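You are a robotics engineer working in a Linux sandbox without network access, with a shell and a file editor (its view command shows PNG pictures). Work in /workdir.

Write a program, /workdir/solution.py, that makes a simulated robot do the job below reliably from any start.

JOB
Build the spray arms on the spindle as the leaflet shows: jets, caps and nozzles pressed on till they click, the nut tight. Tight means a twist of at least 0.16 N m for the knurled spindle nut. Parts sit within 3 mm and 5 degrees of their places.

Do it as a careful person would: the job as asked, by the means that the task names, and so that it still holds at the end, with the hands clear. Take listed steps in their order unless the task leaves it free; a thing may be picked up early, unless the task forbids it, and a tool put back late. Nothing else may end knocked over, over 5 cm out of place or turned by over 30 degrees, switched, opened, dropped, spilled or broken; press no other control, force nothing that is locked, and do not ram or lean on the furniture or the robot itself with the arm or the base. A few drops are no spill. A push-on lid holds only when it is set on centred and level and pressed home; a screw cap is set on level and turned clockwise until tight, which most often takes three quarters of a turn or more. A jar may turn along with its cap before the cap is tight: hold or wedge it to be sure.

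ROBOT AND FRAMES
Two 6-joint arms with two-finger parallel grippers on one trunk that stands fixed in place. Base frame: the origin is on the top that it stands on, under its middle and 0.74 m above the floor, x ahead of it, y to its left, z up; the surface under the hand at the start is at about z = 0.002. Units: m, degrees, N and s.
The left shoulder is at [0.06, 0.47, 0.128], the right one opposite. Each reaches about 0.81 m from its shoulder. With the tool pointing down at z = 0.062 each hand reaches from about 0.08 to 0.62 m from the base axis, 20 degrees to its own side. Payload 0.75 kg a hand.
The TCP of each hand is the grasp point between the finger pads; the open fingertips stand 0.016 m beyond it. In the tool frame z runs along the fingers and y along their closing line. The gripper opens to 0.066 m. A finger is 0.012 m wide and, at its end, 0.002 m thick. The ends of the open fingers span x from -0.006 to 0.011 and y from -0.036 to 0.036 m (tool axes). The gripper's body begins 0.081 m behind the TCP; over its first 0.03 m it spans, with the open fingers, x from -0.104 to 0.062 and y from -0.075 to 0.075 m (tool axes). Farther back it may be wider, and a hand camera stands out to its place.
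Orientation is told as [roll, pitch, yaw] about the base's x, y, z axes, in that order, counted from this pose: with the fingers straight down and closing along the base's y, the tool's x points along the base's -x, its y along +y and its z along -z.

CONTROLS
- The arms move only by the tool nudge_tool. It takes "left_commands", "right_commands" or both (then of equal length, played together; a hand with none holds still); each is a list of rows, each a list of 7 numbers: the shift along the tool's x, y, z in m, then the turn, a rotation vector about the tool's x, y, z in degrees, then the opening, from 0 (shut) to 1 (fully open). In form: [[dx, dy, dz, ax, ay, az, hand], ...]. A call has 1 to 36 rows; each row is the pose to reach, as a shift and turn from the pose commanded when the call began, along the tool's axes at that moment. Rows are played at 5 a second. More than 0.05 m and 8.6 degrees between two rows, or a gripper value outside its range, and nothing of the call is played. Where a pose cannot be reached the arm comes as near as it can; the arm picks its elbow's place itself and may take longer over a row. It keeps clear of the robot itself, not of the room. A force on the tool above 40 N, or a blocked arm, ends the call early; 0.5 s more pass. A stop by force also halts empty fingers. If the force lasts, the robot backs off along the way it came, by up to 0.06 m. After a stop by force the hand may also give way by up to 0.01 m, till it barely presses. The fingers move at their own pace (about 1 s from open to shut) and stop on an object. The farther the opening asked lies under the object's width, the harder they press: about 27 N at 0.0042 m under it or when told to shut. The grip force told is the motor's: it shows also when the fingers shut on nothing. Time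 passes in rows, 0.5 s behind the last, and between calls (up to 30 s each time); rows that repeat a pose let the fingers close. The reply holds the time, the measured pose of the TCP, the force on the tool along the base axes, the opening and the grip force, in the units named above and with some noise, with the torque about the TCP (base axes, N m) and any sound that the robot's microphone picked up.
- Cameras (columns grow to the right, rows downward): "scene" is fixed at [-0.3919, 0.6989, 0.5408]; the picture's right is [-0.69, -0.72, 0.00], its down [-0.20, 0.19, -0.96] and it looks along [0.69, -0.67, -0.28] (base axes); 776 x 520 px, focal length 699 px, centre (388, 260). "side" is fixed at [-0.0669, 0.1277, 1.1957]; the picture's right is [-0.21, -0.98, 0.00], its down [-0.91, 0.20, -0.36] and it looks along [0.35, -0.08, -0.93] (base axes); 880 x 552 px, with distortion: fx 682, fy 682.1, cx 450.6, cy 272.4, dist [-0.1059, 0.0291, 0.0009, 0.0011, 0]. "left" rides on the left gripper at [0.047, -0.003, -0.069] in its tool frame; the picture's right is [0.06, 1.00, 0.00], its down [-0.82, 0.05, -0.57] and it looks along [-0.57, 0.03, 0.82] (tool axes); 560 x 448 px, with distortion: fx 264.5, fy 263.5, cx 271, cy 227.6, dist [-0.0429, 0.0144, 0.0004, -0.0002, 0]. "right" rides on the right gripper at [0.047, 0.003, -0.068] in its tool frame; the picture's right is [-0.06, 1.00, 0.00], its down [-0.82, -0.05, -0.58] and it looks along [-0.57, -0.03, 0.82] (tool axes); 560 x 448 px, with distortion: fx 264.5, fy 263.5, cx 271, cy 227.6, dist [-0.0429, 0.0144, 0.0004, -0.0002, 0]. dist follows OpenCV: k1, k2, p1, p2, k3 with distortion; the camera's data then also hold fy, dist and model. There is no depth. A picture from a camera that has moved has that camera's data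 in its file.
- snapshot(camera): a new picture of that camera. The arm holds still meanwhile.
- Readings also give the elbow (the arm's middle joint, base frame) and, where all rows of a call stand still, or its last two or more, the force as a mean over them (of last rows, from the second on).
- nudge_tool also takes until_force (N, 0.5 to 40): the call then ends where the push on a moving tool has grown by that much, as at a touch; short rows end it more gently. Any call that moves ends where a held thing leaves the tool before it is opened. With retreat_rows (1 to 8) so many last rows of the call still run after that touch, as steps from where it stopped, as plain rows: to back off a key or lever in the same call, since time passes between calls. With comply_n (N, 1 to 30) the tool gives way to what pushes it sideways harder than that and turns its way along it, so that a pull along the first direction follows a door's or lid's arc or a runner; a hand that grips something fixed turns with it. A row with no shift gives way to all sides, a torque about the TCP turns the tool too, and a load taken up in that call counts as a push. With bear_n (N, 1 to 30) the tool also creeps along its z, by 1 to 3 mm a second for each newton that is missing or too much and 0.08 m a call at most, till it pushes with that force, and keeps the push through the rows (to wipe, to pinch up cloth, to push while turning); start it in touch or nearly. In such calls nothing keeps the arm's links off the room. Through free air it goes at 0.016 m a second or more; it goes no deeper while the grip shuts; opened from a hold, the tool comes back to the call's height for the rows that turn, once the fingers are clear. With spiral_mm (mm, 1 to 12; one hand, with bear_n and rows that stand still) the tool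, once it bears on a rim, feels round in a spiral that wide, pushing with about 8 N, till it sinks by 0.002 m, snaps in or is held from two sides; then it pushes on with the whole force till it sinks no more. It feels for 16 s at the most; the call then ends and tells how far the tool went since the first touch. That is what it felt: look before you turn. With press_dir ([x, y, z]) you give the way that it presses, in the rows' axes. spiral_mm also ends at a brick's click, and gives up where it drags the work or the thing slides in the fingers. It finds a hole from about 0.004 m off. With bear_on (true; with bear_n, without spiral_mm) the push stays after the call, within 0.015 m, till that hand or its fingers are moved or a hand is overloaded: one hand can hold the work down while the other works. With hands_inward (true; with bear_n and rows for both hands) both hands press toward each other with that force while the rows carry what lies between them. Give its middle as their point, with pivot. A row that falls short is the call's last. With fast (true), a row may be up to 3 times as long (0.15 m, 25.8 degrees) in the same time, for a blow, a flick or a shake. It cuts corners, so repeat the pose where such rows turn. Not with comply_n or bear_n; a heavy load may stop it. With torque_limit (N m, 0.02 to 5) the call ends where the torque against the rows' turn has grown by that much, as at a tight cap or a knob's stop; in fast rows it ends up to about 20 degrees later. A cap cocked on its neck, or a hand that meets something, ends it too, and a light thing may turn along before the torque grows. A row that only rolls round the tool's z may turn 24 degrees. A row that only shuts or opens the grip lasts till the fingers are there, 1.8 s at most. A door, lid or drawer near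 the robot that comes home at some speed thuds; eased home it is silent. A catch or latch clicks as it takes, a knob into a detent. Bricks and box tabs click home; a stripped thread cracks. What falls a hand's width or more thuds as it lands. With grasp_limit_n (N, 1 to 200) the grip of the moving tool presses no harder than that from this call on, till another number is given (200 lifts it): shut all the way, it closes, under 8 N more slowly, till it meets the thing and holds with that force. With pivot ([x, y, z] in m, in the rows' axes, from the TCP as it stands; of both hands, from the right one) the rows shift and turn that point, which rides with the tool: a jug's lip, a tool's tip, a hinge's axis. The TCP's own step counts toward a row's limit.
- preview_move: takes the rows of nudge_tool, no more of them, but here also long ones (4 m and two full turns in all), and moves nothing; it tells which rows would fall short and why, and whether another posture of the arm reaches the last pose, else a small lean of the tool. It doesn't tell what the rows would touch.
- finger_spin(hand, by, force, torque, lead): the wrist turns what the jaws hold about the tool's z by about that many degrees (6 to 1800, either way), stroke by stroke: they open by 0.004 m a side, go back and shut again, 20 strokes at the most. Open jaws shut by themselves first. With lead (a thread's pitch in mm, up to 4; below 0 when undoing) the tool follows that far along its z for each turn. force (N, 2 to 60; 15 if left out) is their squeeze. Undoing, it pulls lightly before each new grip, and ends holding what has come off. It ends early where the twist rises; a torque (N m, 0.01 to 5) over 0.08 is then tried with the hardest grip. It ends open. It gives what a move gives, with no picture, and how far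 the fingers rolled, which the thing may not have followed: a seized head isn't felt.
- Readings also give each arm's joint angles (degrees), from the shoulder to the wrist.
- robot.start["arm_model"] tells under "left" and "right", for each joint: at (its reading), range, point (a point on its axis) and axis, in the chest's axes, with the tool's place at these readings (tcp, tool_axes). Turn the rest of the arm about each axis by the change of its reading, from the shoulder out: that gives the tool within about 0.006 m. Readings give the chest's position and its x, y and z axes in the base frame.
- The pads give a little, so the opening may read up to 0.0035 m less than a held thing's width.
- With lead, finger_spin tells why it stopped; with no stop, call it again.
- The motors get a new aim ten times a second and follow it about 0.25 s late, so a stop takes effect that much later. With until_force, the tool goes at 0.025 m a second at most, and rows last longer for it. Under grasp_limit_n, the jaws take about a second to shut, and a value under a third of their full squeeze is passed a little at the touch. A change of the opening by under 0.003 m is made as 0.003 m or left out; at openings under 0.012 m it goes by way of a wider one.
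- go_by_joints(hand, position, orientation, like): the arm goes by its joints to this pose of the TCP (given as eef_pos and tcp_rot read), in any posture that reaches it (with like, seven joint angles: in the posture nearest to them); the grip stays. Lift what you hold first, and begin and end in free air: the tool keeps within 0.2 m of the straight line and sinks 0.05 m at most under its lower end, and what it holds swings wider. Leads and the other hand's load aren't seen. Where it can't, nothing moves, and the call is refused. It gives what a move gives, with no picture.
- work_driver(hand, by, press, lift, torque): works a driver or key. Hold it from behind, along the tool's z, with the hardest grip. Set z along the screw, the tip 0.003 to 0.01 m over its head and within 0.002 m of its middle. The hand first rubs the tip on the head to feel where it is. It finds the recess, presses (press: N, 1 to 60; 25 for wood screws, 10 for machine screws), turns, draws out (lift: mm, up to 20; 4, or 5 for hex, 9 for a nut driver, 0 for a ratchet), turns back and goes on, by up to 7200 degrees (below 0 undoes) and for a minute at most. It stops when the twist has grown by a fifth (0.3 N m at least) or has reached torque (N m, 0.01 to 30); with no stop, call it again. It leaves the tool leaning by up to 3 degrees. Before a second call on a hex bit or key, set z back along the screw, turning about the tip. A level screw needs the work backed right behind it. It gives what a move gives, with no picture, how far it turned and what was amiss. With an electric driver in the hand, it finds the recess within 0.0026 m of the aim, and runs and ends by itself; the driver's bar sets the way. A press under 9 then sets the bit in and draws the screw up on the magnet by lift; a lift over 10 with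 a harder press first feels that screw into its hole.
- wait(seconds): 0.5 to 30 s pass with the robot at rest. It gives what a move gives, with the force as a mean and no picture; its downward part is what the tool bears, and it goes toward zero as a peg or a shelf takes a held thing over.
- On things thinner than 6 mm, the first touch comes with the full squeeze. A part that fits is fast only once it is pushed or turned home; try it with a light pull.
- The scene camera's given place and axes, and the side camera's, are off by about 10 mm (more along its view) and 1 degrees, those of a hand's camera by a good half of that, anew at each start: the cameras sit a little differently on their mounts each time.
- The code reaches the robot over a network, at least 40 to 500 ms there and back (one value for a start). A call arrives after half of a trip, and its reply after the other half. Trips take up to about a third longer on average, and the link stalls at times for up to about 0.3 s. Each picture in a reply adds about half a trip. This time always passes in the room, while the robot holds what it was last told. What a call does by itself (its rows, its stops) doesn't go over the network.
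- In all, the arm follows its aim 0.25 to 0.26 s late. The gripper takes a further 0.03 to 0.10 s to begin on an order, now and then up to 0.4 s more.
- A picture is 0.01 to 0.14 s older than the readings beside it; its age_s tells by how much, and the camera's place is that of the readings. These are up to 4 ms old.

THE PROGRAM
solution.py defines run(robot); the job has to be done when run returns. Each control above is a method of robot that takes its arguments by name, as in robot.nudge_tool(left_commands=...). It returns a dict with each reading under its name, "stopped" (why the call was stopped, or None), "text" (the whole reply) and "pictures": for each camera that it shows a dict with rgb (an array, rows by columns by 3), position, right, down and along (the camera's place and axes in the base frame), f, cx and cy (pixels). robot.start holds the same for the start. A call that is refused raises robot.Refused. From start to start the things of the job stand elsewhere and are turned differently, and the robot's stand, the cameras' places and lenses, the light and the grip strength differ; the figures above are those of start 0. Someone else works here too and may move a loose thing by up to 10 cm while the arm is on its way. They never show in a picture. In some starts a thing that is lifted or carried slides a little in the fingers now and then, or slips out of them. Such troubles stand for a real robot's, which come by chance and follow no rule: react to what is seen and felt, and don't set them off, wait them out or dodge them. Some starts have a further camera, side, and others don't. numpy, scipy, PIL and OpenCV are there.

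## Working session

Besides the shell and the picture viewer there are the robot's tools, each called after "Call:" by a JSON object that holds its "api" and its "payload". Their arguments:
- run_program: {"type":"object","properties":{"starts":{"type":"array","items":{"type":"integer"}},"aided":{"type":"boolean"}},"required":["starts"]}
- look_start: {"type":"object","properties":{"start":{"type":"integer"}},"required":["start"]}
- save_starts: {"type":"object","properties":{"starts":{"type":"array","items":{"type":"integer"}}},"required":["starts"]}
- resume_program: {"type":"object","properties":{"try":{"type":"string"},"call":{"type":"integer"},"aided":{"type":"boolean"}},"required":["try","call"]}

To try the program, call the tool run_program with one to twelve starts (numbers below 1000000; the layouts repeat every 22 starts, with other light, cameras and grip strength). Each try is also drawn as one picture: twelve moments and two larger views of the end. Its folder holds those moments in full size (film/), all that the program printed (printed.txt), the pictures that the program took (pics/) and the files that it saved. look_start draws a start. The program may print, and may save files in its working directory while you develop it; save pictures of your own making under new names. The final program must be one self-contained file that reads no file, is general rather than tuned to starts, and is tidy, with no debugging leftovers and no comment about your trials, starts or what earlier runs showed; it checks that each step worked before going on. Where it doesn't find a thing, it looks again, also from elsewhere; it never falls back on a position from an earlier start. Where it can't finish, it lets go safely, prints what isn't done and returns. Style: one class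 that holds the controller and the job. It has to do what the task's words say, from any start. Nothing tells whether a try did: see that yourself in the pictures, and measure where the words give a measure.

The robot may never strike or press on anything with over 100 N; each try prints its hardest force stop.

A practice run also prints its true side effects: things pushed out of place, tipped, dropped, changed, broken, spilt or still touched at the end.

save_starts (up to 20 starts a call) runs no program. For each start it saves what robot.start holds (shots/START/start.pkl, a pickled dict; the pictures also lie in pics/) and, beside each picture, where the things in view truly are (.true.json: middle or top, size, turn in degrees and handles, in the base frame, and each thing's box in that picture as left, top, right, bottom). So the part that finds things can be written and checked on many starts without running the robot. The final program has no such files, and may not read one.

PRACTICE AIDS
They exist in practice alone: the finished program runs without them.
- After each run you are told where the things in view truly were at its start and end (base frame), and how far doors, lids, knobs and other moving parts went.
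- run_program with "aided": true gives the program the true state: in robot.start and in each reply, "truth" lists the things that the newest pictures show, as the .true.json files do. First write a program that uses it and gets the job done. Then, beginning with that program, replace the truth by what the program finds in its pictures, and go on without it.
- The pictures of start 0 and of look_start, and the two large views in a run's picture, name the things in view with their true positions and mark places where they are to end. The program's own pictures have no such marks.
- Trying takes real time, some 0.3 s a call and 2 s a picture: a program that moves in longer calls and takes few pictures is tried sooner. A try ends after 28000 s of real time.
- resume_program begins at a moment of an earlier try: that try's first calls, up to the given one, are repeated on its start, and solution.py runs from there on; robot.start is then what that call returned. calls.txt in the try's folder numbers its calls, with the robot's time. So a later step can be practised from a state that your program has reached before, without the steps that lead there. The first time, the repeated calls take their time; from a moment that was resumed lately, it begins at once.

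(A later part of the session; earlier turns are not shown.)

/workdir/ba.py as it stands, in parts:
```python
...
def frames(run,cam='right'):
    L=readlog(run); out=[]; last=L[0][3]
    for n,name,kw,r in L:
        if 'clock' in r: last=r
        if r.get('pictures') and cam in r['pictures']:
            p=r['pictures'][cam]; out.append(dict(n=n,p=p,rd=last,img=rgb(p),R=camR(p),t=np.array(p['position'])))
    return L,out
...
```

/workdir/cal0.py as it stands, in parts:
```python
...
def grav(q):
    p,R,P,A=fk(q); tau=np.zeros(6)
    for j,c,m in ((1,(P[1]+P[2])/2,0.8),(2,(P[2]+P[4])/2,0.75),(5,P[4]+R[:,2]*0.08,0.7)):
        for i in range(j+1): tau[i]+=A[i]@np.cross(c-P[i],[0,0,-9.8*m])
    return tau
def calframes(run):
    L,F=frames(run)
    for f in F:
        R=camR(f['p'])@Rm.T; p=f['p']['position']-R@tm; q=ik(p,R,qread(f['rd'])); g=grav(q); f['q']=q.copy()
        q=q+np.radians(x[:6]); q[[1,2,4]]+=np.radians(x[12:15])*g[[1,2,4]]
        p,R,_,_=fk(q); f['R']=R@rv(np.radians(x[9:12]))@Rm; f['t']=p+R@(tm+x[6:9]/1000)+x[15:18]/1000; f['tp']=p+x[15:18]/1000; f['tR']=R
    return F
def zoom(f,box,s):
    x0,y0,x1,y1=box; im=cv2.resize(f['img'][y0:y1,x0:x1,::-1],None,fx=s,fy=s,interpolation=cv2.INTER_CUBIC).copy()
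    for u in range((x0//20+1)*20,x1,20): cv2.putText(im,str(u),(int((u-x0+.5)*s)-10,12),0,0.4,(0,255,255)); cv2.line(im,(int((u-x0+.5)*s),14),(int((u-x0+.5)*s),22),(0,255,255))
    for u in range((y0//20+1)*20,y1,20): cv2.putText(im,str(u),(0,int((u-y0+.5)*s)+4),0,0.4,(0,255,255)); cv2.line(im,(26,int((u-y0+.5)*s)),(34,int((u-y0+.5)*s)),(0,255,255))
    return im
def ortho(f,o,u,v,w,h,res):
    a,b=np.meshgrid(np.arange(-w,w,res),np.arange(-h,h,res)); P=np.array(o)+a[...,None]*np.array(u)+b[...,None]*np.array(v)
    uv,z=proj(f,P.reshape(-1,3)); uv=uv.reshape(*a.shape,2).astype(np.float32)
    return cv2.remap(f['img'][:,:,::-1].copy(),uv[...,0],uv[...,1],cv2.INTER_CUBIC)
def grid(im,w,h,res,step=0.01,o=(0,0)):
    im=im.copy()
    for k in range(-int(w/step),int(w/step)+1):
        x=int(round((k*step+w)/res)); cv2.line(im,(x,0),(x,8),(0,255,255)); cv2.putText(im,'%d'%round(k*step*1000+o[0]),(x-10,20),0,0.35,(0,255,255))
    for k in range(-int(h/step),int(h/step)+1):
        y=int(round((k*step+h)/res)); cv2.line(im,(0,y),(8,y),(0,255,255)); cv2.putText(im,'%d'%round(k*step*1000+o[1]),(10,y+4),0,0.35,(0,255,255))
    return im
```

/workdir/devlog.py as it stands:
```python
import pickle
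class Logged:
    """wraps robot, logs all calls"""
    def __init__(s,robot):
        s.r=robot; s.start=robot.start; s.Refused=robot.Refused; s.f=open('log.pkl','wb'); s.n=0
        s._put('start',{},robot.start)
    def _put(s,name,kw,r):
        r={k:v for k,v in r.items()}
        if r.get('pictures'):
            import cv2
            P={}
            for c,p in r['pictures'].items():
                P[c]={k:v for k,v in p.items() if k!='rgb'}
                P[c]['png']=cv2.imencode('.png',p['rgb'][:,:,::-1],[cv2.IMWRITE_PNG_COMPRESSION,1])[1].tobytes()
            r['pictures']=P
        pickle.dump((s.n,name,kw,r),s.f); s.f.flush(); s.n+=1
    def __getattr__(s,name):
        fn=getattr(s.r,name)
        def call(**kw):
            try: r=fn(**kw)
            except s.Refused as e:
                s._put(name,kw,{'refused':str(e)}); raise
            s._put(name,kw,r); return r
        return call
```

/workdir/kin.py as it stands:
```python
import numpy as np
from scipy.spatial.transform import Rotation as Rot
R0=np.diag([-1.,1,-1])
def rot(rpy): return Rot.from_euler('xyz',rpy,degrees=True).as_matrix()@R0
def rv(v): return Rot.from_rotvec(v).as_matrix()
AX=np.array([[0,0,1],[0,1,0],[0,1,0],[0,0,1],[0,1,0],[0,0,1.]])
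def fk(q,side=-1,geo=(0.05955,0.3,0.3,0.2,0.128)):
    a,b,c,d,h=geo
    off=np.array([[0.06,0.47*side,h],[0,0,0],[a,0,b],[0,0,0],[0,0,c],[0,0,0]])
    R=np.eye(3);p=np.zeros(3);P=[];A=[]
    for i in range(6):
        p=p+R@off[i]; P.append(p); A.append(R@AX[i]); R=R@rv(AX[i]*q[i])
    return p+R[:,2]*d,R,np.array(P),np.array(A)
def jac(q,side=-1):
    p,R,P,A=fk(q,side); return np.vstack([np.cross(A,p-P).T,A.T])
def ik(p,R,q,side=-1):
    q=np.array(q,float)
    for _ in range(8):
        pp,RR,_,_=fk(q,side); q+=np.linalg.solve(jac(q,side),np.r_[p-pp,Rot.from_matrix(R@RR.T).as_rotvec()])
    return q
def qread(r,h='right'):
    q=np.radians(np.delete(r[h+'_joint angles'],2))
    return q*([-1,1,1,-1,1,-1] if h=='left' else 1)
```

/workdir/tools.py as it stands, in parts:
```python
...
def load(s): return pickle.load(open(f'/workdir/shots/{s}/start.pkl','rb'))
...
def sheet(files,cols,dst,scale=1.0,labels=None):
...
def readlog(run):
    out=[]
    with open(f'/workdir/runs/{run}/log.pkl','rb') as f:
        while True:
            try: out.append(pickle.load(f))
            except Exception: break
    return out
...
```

View /workdir/tmp/a.png

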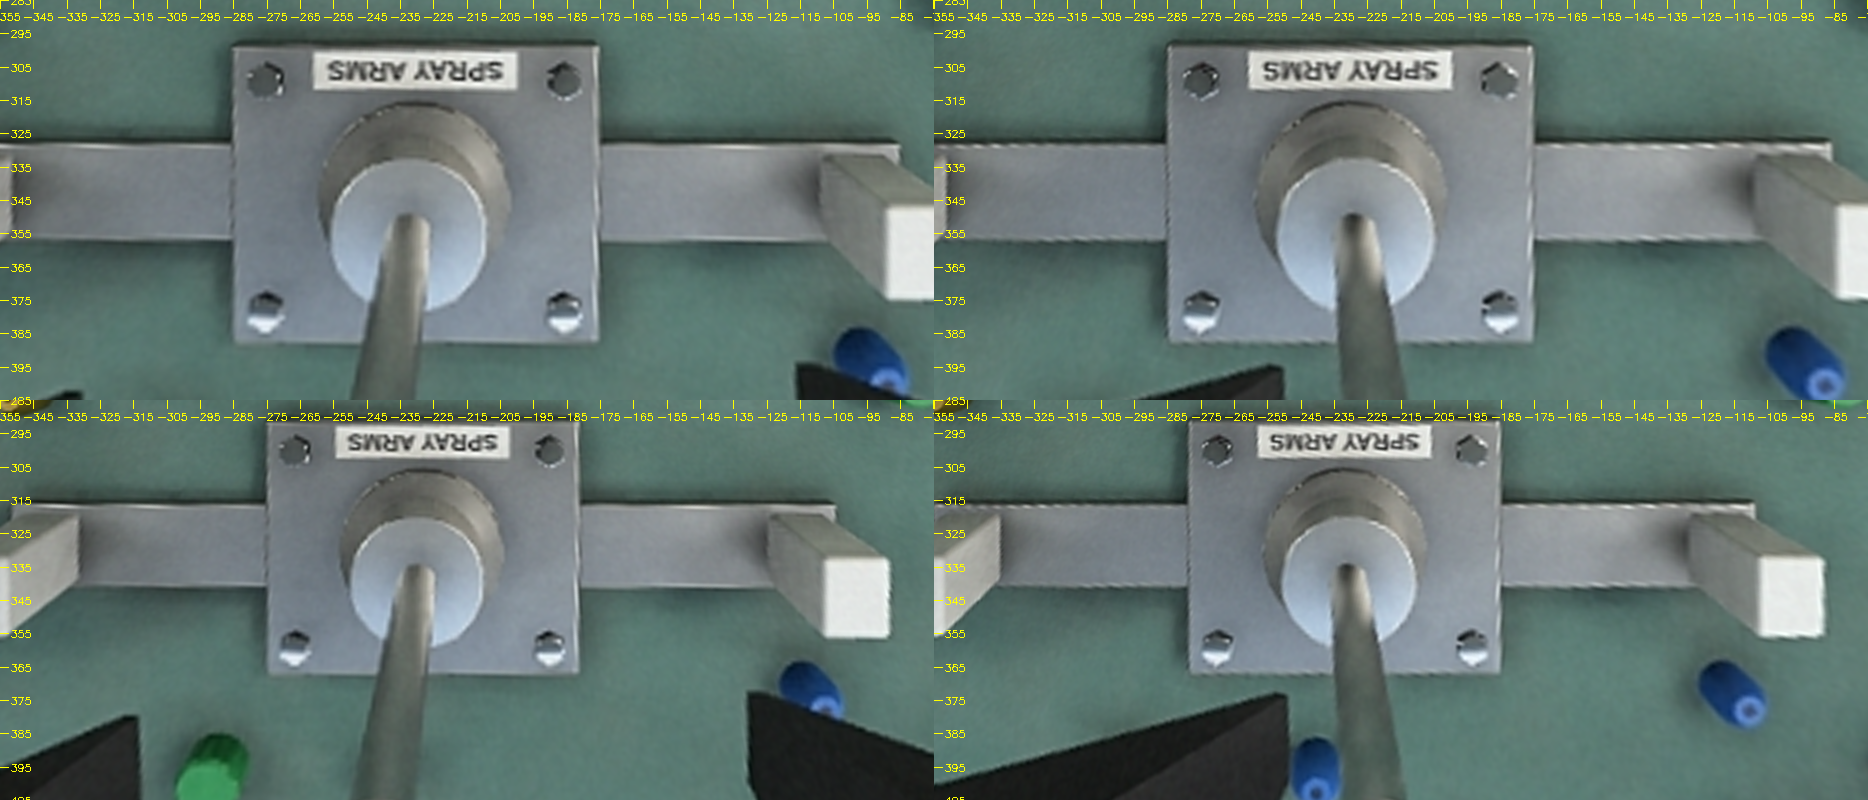

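```bash
cd /workdir; cat > fric.py <<'E'
from ba import *
from kin import *
from cal0 import grav
import sys
L=readlog(sys.argv[1]); rows=[]
for n,name,kw,r in L[1:]:
    if name=='go_by_joints': P=np.array(kw['position']); R=rot(kw['orientation'])
    elif name=='nudge_tool':
        w=np.array(kw['right_commands'][-1]); P=P+R@w[:3]; R=R@rv(np.radians(w[3:6]))
    elif name!='wait': continue
    q=ik(np.array(r['right_eef_pos']),rot(r['right_tcp_rot']),qread(r)); qc=ik(P,R,q)
    tau=jac(q).T@np.r_[r['right_ft_force'],r['right_torque']]
    rows.append(np.r_[np.degrees(qc-q),tau,grav(q),np.degrees(q)])
A=np.array(rows); dq=np.diff(A[:,18:],axis=0,prepend=A[:1,18:])
for j in range(6):
    M=np.c_[A[:,6+j],A[:,12+j],np.ones(len(A))]; c=np.linalg.lstsq(M,A[:,j],rcond=None)[0]
    m=np.abs(dq[:,j])>0.6
    M2=np.c_[np.sign(dq[:,j]),A[:,12+j],np.ones(len(A)),np.sign(dq[:,j])*abs(A[:,12+j])][m]; c2=np.linalg.lstsq(M2,A[m,j],rcond=None)[0]
    print(j,'e vs tau,g,1',c,'res',(M@c-A[:,j]).std().round(3),'| e vs sign,g,1,sign*g',c2,(M2@c2-A[m,j]).std().round(3),'tau',(A[m,6+j]*np.sign(dq[m,j])).mean().round(2),A[:,12+j].min().round(2),A[:,12+j].max().round(2))
E
python3 fric.py 004_start0; python3 - <<'E'
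import sys; sys.path.insert(0,'/workdir')
from ba import *
F,X=pickle.load(open('/workdir/tmp/ba_004_start0.pkl','rb'))
m=(X[:,0]>0.52)&(X[:,0]<0.72)&(X[:,2]>0.015)&(X[:,2]<0.3)&(X[:,1]<0)&(X[:,1]>-.45); P=X[m]
for k in range(8):
    c=np.linalg.lstsq(np.c_[np.ones(len(P)),P[:,1:]],P[:,0],rcond=None)[0]; e=abs(np.c_[np.ones(len(P)),P[:,1:]]@c-P[:,0]); P=P[e<np.percentile(e,90)]
print(c,len(P),e.mean(),P.min(0),P.max(0))
E
```

```text
0 e vs tau,g,1 [-0.255  0.     0.033] res 0.146 | e vs sign,g,1,sign*g [0.104 0.    0.009 0.   ] 0.115 tau -0.06 0.0 0.0
1 e vs tau,g,1 [ 0.291 -0.053 -0.422] res 0.466 | e vs sign,g,1,sign*g [ 0.13  -0.152 -0.015  0.101] 0.224 tau 0.42 1.11 7.23
2 e vs tau,g,1 [-0.148  0.001 -0.477] res 0.239 | e vs sign,g,1,sign*g [-0.539  0.263 -1.354  0.318] 0.272 tau -3.17 2.69 3.26
3 e vs tau,g,1 [-0.012 -2.37  -0.029] res 0.068 | e vs sign,g,1,sign*g [ -0.277 551.852   0.03  556.365] 0.014 tau -0.14 -0.15 0.15
4 e vs tau,g,1 [0.079 0.323 0.059] res 0.22 | e vs sign,g,1,sign*g [ 0.231  0.663  0.081 -0.476] 0.204 tau 1.27 -0.15 0.1
5 e vs tau,g,1 [-3.064  0.     0.088] res 0.184 | e vs sign,g,1,sign*g [ 0.154  0.    -0.011  0.   ] 0.163 tau -0.01 -0.0 0.0
[ 0.528 -0.001  0.584] 301 0.0001899289982176509 [ 0.537 -0.422  0.015] [ 0.665 -0.034  0.234]
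```

```bash
cd /workdir; cat >> fric.py <<'E'
im=np.full((800,1500,3),255,np.uint8)
for j in range(6):
    ox,oy=(j%3)*500,(j//3)*400+200
    cv2.line(im,(ox,oy),(ox+480,oy),(200,200,200))
    for v in (-1,-.5,.5,1): cv2.line(im,(ox,oy-int(v*150)),(ox+480,oy-int(v*150)),(235,235,235)); cv2.putText(im,str(v),(ox,oy-int(v*150)),0,.4,(0,0,0))
    xs=A[:,12+j] if j in(1,2) else np.arange(len(A)); lo,hi=xs.min(),xs.max(); cv2.putText(im,f'j{j} {lo:.1f}..{hi:.1f}',(ox+50,oy-180),0,.5,(0,0,0))
    for k in range(len(A)):
        c=(0,0,255) if dq[k,j]>0.15 else (255,0,0) if dq[k,j]<-0.15 else (150,150,150)
        cv2.circle(im,(int(ox+30+440*(xs[k]-lo)/(hi-lo)),int(oy-150*A[k,j])),5 if abs(dq[k,j])>1.5 else 2,c,-1)
cv2.imwrite('tmp/a.png',im)
E
python3 fric.py 004_start0 >/dev/null
```

```text
(no output)
```

View /workdir/tmp/a.png

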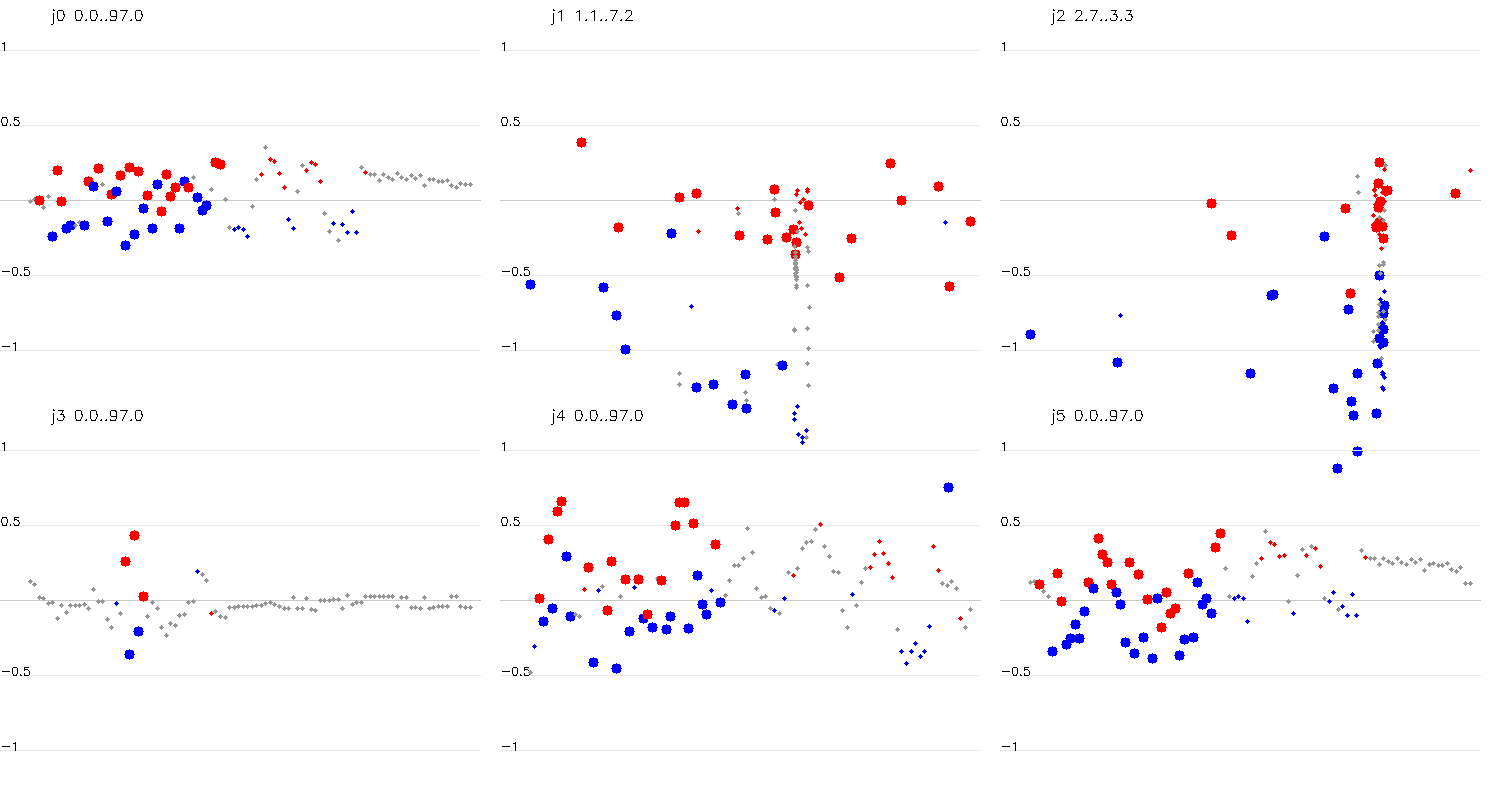

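```bash
cd /workdir
cat > ex.py <<'E'
import sys; sys.path.insert(0,'/workdir')
import numpy as np
from kin import *
from devlog import Logged
np.set_printoptions(precision=3,suppress=True,linewidth=200)
x=np.array([0.349,-0.149,0.416,-0.948,-0.81,-1.48,7.646,-1.82,-3.281,-0.197,0.136,0.367,0.025,0.025,-0.001,1.287,1.422,3.549])
def grav(q):
    p,R,P,A=fk(q); tau=np.zeros(6)
    for j,c,m in ((1,(P[1]+P[2])/2,0.8),(2,(P[2]+P[4])/2,0.75),(5,P[4]+R[:,2]*0.08,0.7)):
        for i in range(j+1): tau[i]+=A[i]@np.cross(c-P[i],[0,0,-9.8*m])
    return tau
OFF=np.radians(x[:6]+[0,0.1,0.075,0,0,0]); BASE=x[15:18]/1000
class Ex:
    def __init__(s,robot):
        s.r=Logged(robot); s.take(robot.start); s.g=s.rd['right_gripper_width']/0.066; s.g=min(s.g,1); s.qc=s.q+np.radians([0,-.5,-.5,0,0,0])
    def take(s,r):
        s.rd=r; s.q=ik(np.array(r['right_eef_pos']),rot(r['right_tcp_rot']),qread(r)); s.p,s.R=fk(s.q+OFF)[:2]; s.p=s.p+BASE
    def sync(s):
        p,R=fk(s.q+np.radians([0,-.5,-.5,0,0,0]))[:2]
        s.take(s.r.go_by_joints(hand='right',position=p.tolist(),orientation=Rot.from_matrix(R@R0).as_euler('xyz',degrees=True).tolist())); s.qc=ik(p,R,s.q)
    def band(s,q):
        g=grav(q); return np.radians([-.2,-.27*g[1],-1.1,-.2,-.25,-.25]),np.radians([.2,0,0,.2,.3,.25])
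    def move(s,p,rpy=None,g=None,v=0.025,hold=0,say=True,**kw):
        if g is not None: s.g=g
        R=s.R if rpy is None else rot(rpy); d=np.array(p)-s.p; w=Rot.from_matrix(R@s.R.T).as_rotvec()
        n=int(max(np.linalg.norm(d)/v,np.degrees(np.linalg.norm(w))/6))+1
        pc,Rc=fk(s.qc)[:2]; q=s.q.copy(); e=s.qc-s.q; rows=[]
        for k in range(1,n+1):
            qn=ik(s.p+d*k/n-BASE,rv(w*k/n)@s.R,q+OFF)-OFF; lo,hi=s.band(qn); dq=qn-q; u=np.clip(dq/np.radians(0.05),-1,1)
            e=e+np.abs(u)*(np.where(u>0,hi,lo)-e); q=qn; pp,RR=fk(q+e)[:2]
            rows.append(list(Rc.T@(pp-pc))+list(Rot.from_matrix(Rc.T@RR).as_rotvec(degrees=True))+[s.g])
        s.take(s.r.nudge_tool(right_commands=rows+[rows[-1]]*hold,**kw)); s.qc=q+e
        if say: s.say(f'move {np.round(p,4)} err {((s.p-p)*1000).round(1)} dq {np.degrees(s.q-q).round(2)}')
    def say(s,t):
        r=s.rd; print(s.r.n-1,t,r['stopped'],r['right_ft_force'],r['right_gripper_width'],r['right_gripper_force'],[l for l in r['text'].split('\n') if not l.startswith(('left','right_','chest','clock','right joints'))])
    def fine(s,p,rpy=None,n=3):
        for k in range(n):
            s.move(p,rpy)
            if np.linalg.norm(s.p-p)<0.0005: break
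    def grip(s,g,**kw):
        s.g=g; s.take(s.r.nudge_tool(right_commands=[[0,0,0,0,0,0,g]]*2,**kw)); s.say('grip')
    def snap(s,c='right'): s.r.snapshot(camera=c)
E
cat > solution.py <<'E'
import sys; sys.path.insert(0,'/workdir')
from ex import *
def run(robot):
    e=Ex(robot); e.sync(); S=np.array([.343,-.230,0])
    e.move([.28,-.25,.25],[0,0,0])
    for p,a in [([.29,-.23,.19],[0,0,0]),([.32,-.23,.19],[0,0,0]),([.31,-.22,.175],[0,-20,0]),([.27,-.23,.14],[0,-20,0]),([.27,-.23,.10],[0,-25,0]),([.27,-.23,.06],[0,-25,0]),([.27,-.23,.10],[0,0,0]),([.28,-.33,.10],[0,0,0]),([.28,-.36,.07],[0,-25,0]),([.28,-.36,.14],[0,0,0]),([.40,-.36,.14],[0,0,0]),([.44,-.42,.06],[0,-15,0]),([.45,-.37,.06],[0,-25,0]),([.45,-.37,.2],[0,-10,0]),([.43,-.15,.2],[0,-10,0]),([.44,-.16,.06],[0,-25,0]),([.44,-.07,.06],[0,-25,0]),([.44,-.07,.06],[0,0,0]),([.40,-.07,.2],[0,0,0]),([.3,-.05,.2],[0,0,0])]:
        e.fine(p,a,2); e.snap()
    r=e.r.go_by_joints(hand='left',position=[0.3,0.16,0.17],orientation=[0,-45,-90]); print(r['left_eef_pos'],r['left_tcp_rot'])
    for a,g in (([0,0,90],1),([0,0,90],0.25),([0,0,0],0.25),([0,0,-90],0.25)):
        e.move([.3,-.05,.2],a,g,hold=3); e.snap('left'); e.snap()
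    e.move([.3,-.05,.2],[0,0,0],1.0)
    # pick a jet
    e.fine([.303,-.006,.06],[0,0,0]); e.snap(); e.fine([.303,-.006,.035],[0,0,0]); e.snap(); e.fine([.303,-.006,.021],[0,0,0]); e.snap(); e.grip(0.0); e.snap()
    e.move([.303,-.006,.2],[0,0,0]); e.snap(); e.snap('left')
    e.move([.3,-.0,.24],[60,0,0]); e.snap('left'); e.move([.3,.05,.24],[80,0,0]); e.snap('left'); e.snap()
E
```

```text
(no output)
```

Call:
{"api": "run_program", "payload": {"starts": [0]}}

```text
start 0: the program ran to its end; ended at 109 s after 98 calls; force stops 0; side effects: none; picture: runs/005_start0/film.png
truly, at the start (base frame, m): bearing ring middle [0.211, -0.231, 0.007], turned -126.0 degrees; wash arm middle [0.475, -0.066, 0.015], turned -91.0 degrees; spacer sleeve middle [0.293, -0.477, 0.013], turned -52.0 degrees; bearing ring middle [0.238, -0.326, 0.008], turned 7.0 degrees; rinse arm middle [0.475, -0.368, 0.017], turned -92.0 degrees; thrust washer middle [0.236, -0.405, 0.007], turned 174.0 degrees; drive jet middle [0.211, -0.075, 0.009], turned 97.0 degrees; wash jet middle [0.394, -0.095, 0.011], turned 148.0 degrees; wash jet middle [0.303, -0.006, 0.011], turned -33.0 degrees; wash jet middle [0.419, -0.028, 0.011], turned 136.0 degrees; wash jet middle [0.421, -0.24, 0.011], turned 100.0 degrees; drive jet middle [0.357, 0.043, 0.011], turned 156.0 degrees; flushing cap middle [0.422, -0.303, 0.01], turned -104.0 degrees; flushing cap middle [0.281, -0.062, 0.01], turned -111.0 degrees; rinse nozzle middle [0.249, -0.512, 0.011], turned -17.0 degrees; rinse nozzle middle [0.163, -0.159, 0.009], turned 106.0 degrees
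truly, at the end (base frame, m): bearing ring middle [0.211, -0.231, 0.007], turned -126.0 degrees; wash arm middle [0.475, -0.066, 0.015], turned -91.0 degrees; spacer sleeve middle [0.293, -0.477, 0.013], turned -52.0 degrees; bearing ring middle [0.238, -0.326, 0.008], turned 7.0 degrees; rinse arm middle [0.475, -0.368, 0.017], turned -92.0 degrees; thrust washer middle [0.236, -0.405, 0.007], turned 174.0 degrees; drive jet middle [0.211, -0.075, 0.009], turned 97.0 degrees; wash jet middle [0.394, -0.095, 0.011], turned 148.0 degrees; wash jet middle [0.324, -0.063, 0.011], turned -17.0 degrees; wash jet middle [0.419, -0.028, 0.011], turned 136.0 degrees; wash jet middle [0.421, -0.24, 0.011], turned 100.0 degrees; drive jet middle [0.357, 0.043, 0.011], turned 156.0 degrees; flushing cap middle [0.422, -0.303, 0.01], turned -104.0 degrees; flushing cap middle [0.281, -0.062, 0.01], turned -111.0 degrees; rinse nozzle middle [0.249, -0.512, 0.011], turned -17.0 degrees; rinse nozzle middle [0.163, -0.159, 0.009], turned 106.0 degrees
ove [ 0.3  -0.05  0.2 ] err [ 0.4  1.8 -1.7] dq [ 0.18  0.5  -0.48 -0.29  0.08  0.01] None [10.5, 17.3, 5.3] 0.0661 0.0 []
61 move [ 0.3  -0.05  0.2 ] err [ 1.4  0.8 -2.7] dq [-0.14  0.47 -0.24  0.11 -0.03  0.02] None [10.4, 17.5, 6.3] 0.0661 0.0 []
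[0.2993, 0.1616, 0.1679] [-0.5, -44.5, -89.7]
64 move [ 0.3  -0.05  0.2 ] err [ 0.2 -1.5 -2.7] dq [-0.19  0.07  0.4   0.19  0.01 -0.22] None [9.9, 14.8, 4.0] 0.0661 0.1 []
67 move [ 0.3  -0.05  0.2 ] err [1.5 1.1 5. ] dq [-0.08  0.04 -1.02 -0.04  0.41 -0.12] None [-1.7, -3.2, -5.8] 0.0164 0.0 []
70 move [ 0.3  -0.05  0.2 ] err [-1.3  0.6 -0. ] dq [ 0.04 -0.15  0.25  0.3  -0.25 -0.27] None [4.4, 6.5, 1.5] 0.0164 0.0 []
73 move [ 0.3  -0.05  0.2 ] err [ 2.  -0.7  0.1] dq [-0.13  0.2  -0.33 -0.29  0.24 -0.1 ] None [-4.8, -7.7, -0.6] 0.0164 0.0 []
76 move [ 0.3  -0.05  0.2 ] err [-1.1  0.4 -2.1] dq [ 0.09  0.09  0.26  0.11 -0.15 -0.05] None [3.4, 4.6, -2.8] 0.0661 0.2 []
77 move [ 0.303 -0.006  0.06 ] err [ 2.8  1.8 -1.4] dq [-0.13  0.57 -0.75 -0.12 -0.02 -0.25] None [-0.7, -2.0, 2.9] 0.0661 0.0 []
78 move [ 0.303 -0.006  0.06 ] err [ 0.9 -0.3 -1.3] dq [-0.06  0.12  0.04 -0.12 -0.14  0.02] None [8.4, 15.8, -2.3] 0.0661 0.1 []
79 move [ 0.303 -0.006  0.06 ] err [-0.7 -0.9 -0.6] dq [-0.09  0.03  0.05  0.3   0.25 -0.01] None [0.4, 0.8, -7.0] 0.0661 0.0 []
81 move [ 0.303 -0.006  0.035] err [ 0.5 -1.4 -2.6] dq [-0.05  0.28  0.01 -0.19  0.14 -0.2 ] None [1.6, 1.7, 3.6] 0.0661 0.0 []
82 move [ 0.303 -0.006  0.035] err [-0.4 -1.7 -2.8] dq [-0.06  0.14  0.31  0.04 -0.02 -0.09] None [1.9, 4.4, -6.2] 0.0661 0.0 []
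83 move [ 0.303 -0.006  0.035] err [ 0.3 -0.2  0.7] dq [-0.05 -0.08 -0.    0.04  0.06 -0.07] None [2.9, 5.2, -5.6] 0.0661 0.0 []
85 move [ 0.303 -0.006  0.021] err [0.7 0.  1.4] dq [-0.08 -0.04 -0.22  0.04  0.25 -0.53] None [2.2, 3.9, 12.5] 0.0652 0.0 []
86 move [ 0.303 -0.006  0.021] err [0.7 0.  1.4] dq [-0.1  -0.1  -0.1   0.09  0.1  -0.56] None [-1.3, -2.0, 10.7] 0.0652 0.1 []
87 move [ 0.303 -0.006  0.021] err [0.7 0.  1.4] dq [-0.1  -0.1  -0.1   0.09  0.1  -0.56] None [3.4, 5.9, 11.5] 0.0653 0.1 []
89 grip None [0.9, 2.0, 10.1] 0.0 21.0 []
91 move [ 0.303 -0.006  0.2  ] err [ 1.3 -0.7 -3.5] dq [-0.18 -0.42  1.42  0.06 -1.1  -0.3 ] None [-10.1, -18.2, -7.0] 0.0 21.0 []
94 move [ 0.3  -0.    0.24] err [ 1.9 -0.6 -3.6] dq [-0.18  0.38 -0.16 -0.69  0.2   0.44] None [8.8, 10.8, 0.7] 0.0 21.5 []
96 move [0.3  0.05 0.24] err [ 0.   0.6 -1.8] dq [ 0.04  0.17 -0.22 -0.74 -0.2   0.5 ] None [-5.0, -8.3, 0.1] 0.0 21.1 []
```

```bash
cd /workdir; python3 - <<'E'
from cal0 import *
F=calframes('005_start0'); pickle.dump(F,open('tmp/F5.pkl','wb'))
print([f['n'] for f in F])
G=[F[i] for i in (2,3,5,6,9,12,13,16,17,26,27,28)]
sheet([f['img'][:,:,::-1] for f in G],4,'tmp/a.png',0.9,[f['n'] for f in G])
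L,G=frames('005_start0','left')
sheet([f['img'][::-1,::-1,::-1] for f in G[1:5]],4,'tmp/b.png',0.9,[f['n'] for f in G[1:]])
E
```

```text
[0, 5, 8, 11, 14, 17, 20, 23, 26, 29, 32, 35, 38, 41, 44, 47, 50, 53, 56, 59, 62, 66, 69, 72, 75, 80, 84, 88, 90, 92, 98]
```

View /workdir/tmp/a.png

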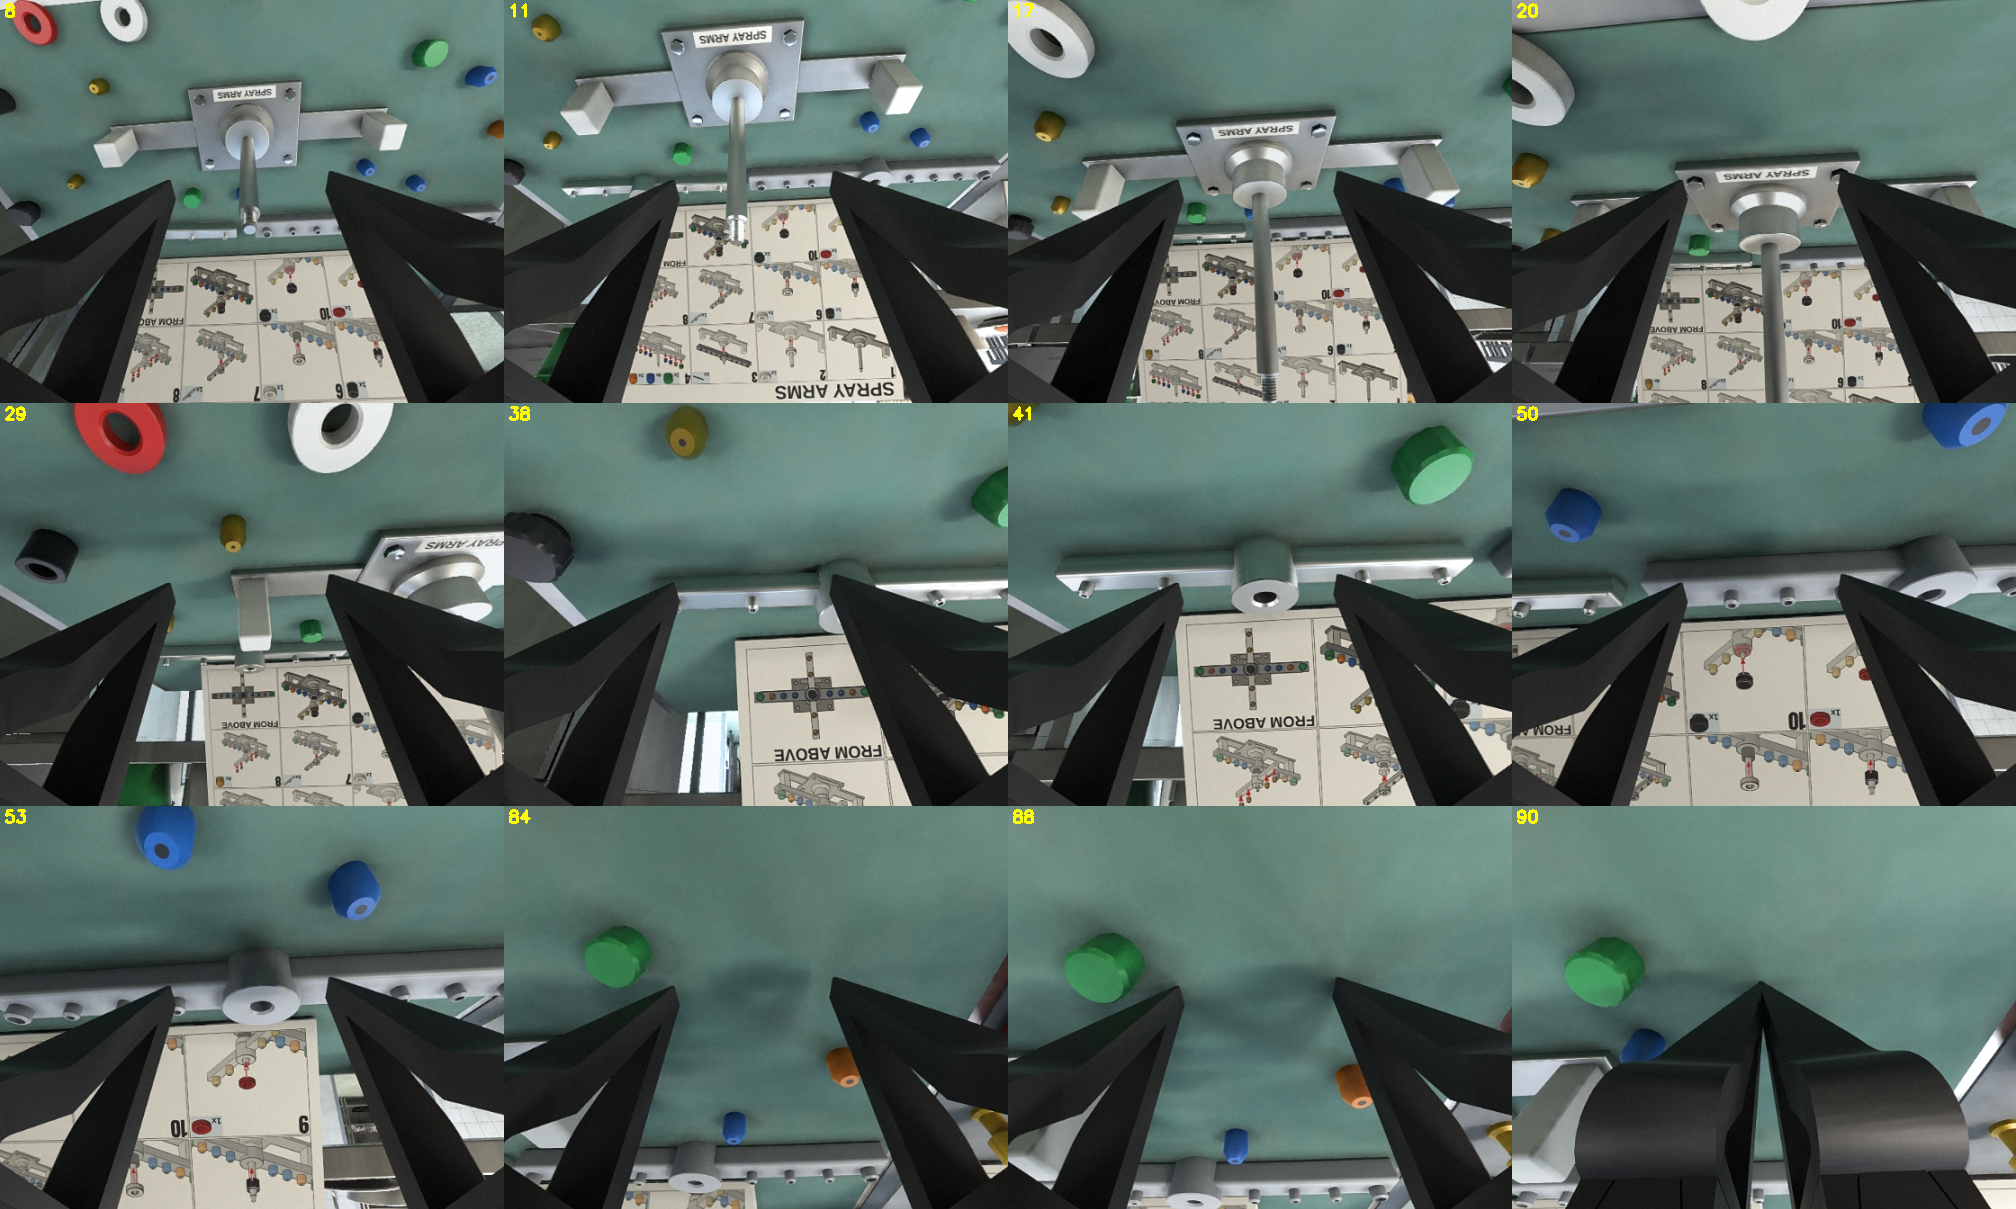

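View /workdir/tmp/b.png

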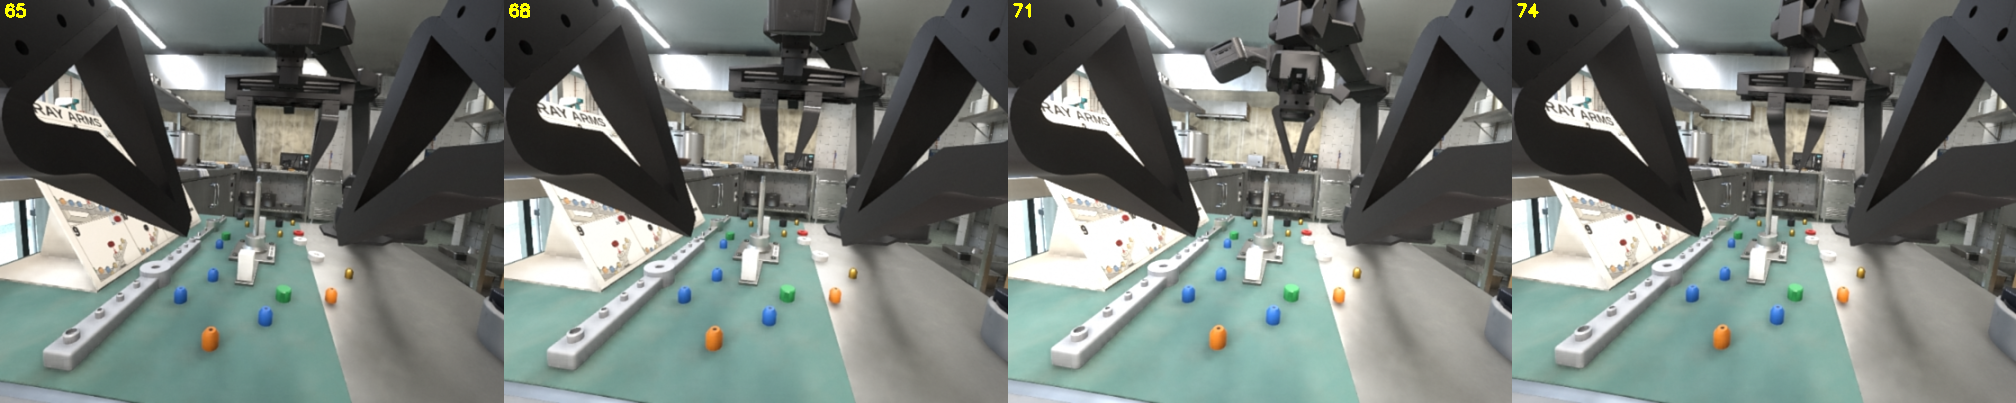

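```bash
cd /workdir; python3 - <<'E'
from cal0 import *
F=pickle.load(open('tmp/F5.pkl','rb')); D={f['n']:f for f in F}
ims=[grid(ortho(D[n],[.343,-.230,.09],[0,1,0],[0,0,-1],.03,.09,.0002),.03,.09,.0002,o=(0,-90)) for n in(11,14,17)]
L,G=frames('005_start0','left'); D={f['n']:f for f in G}
def tool(n,u):
    f=D[n]; p=np.array(f['rd']['right_eef_pos']); R=rot(f['rd']['right_tcp_rot'])
    return grid(ortho(f,p-R[:,2]*.07,R[:,u],R[:,2],.11 if u==0 else .08,.11,.00033),.11 if u==0 else .08,.11,.00033,.02,o=(0,-70))
a=np.hstack(ims); b=np.hstack([tool(68,1),tool(71,0)])
b=cv2.LUT(b,(255*(np.arange(256)/255)**0.6).astype(np.uint8))
b=np.vstack([b,np.zeros((a.shape[0]-b.shape[0],b.shape[1],3),np.uint8)])
cv2.imwrite('tmp/a.png',np.hstack([a,b]))
E
```

```text
(no output)
```

View /workdir/tmp/a.png

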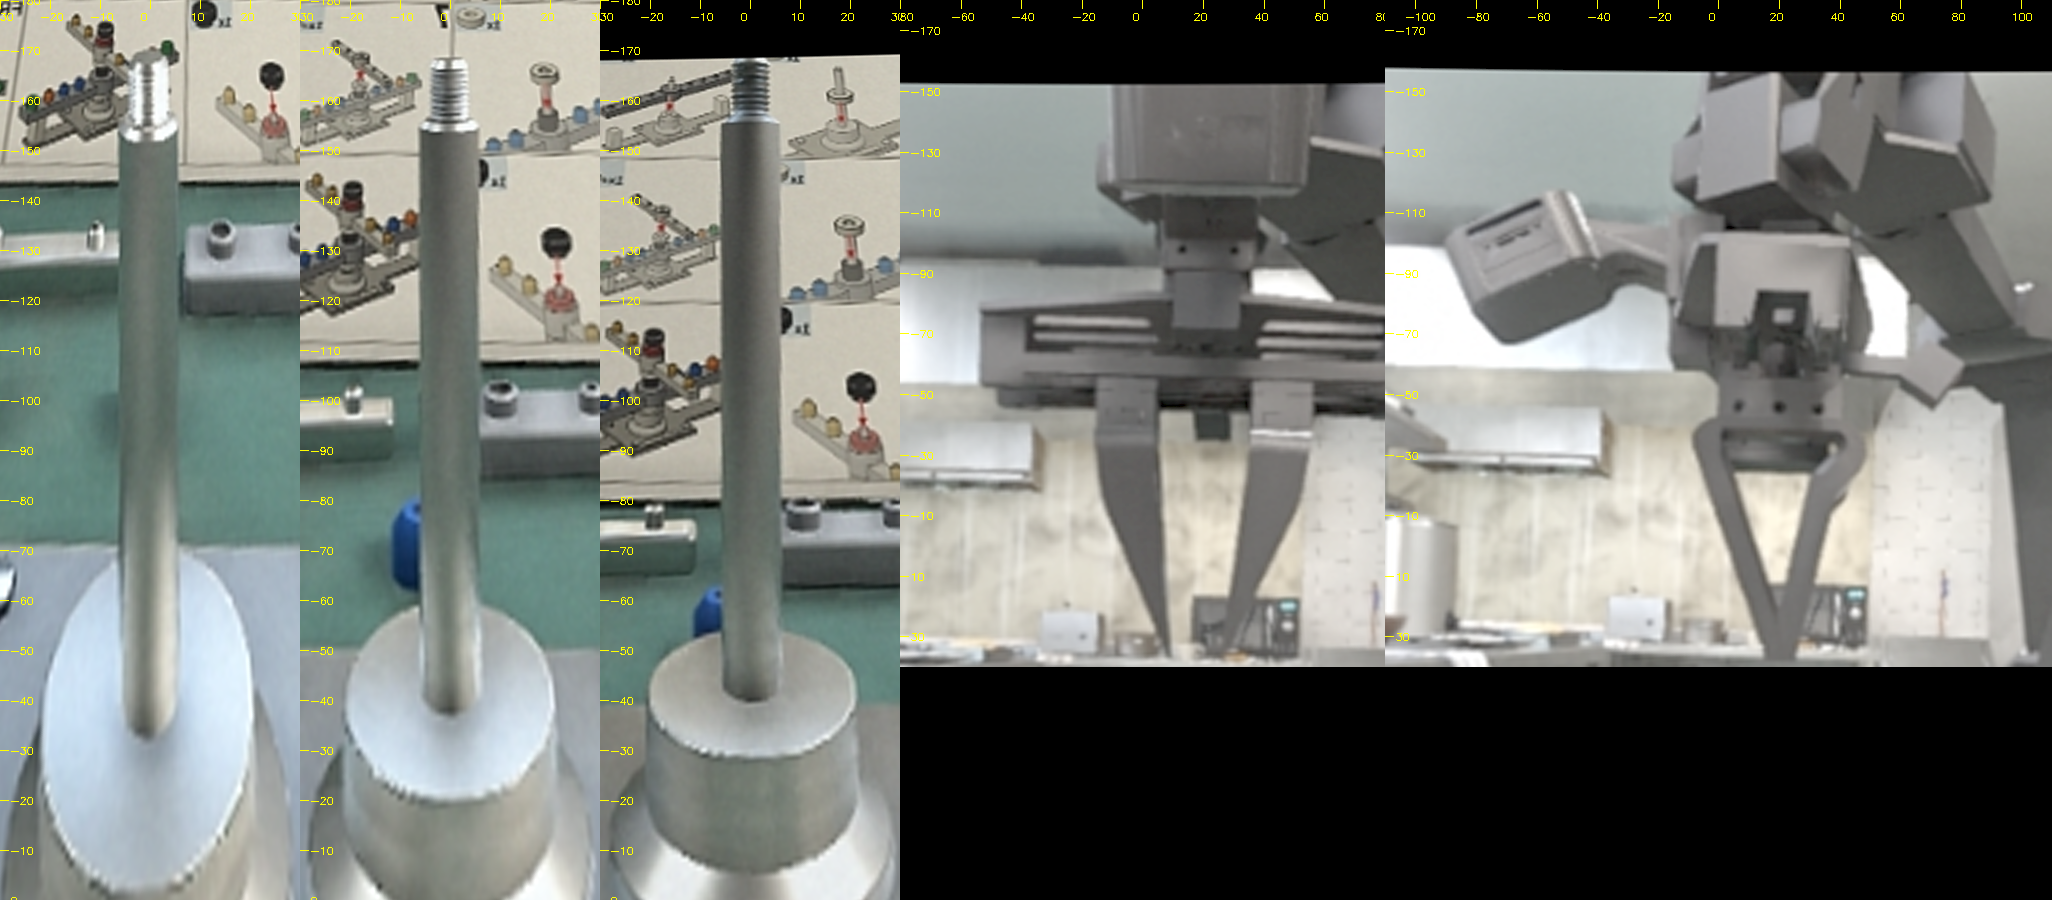

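```bash
cd /workdir
python3 - <<'E'
from cal0 import *
F=calframes('004_start0'); G=F[-5:]
print([f['rd']['right_gripper_width'] for f in G])
g=lambda im: cv2.LUT(im,(255*(np.arange(256)/255)**0.5).astype(np.uint8))
sheet([g(zoom(G[0],(150,170,410,290),7)),g(zoom(G[3],(150,170,410,290),7))],1,'tmp/a.png')
E
```

```text
[0.0661, 0.05, 0.0329, 0.016, 0.0]
```

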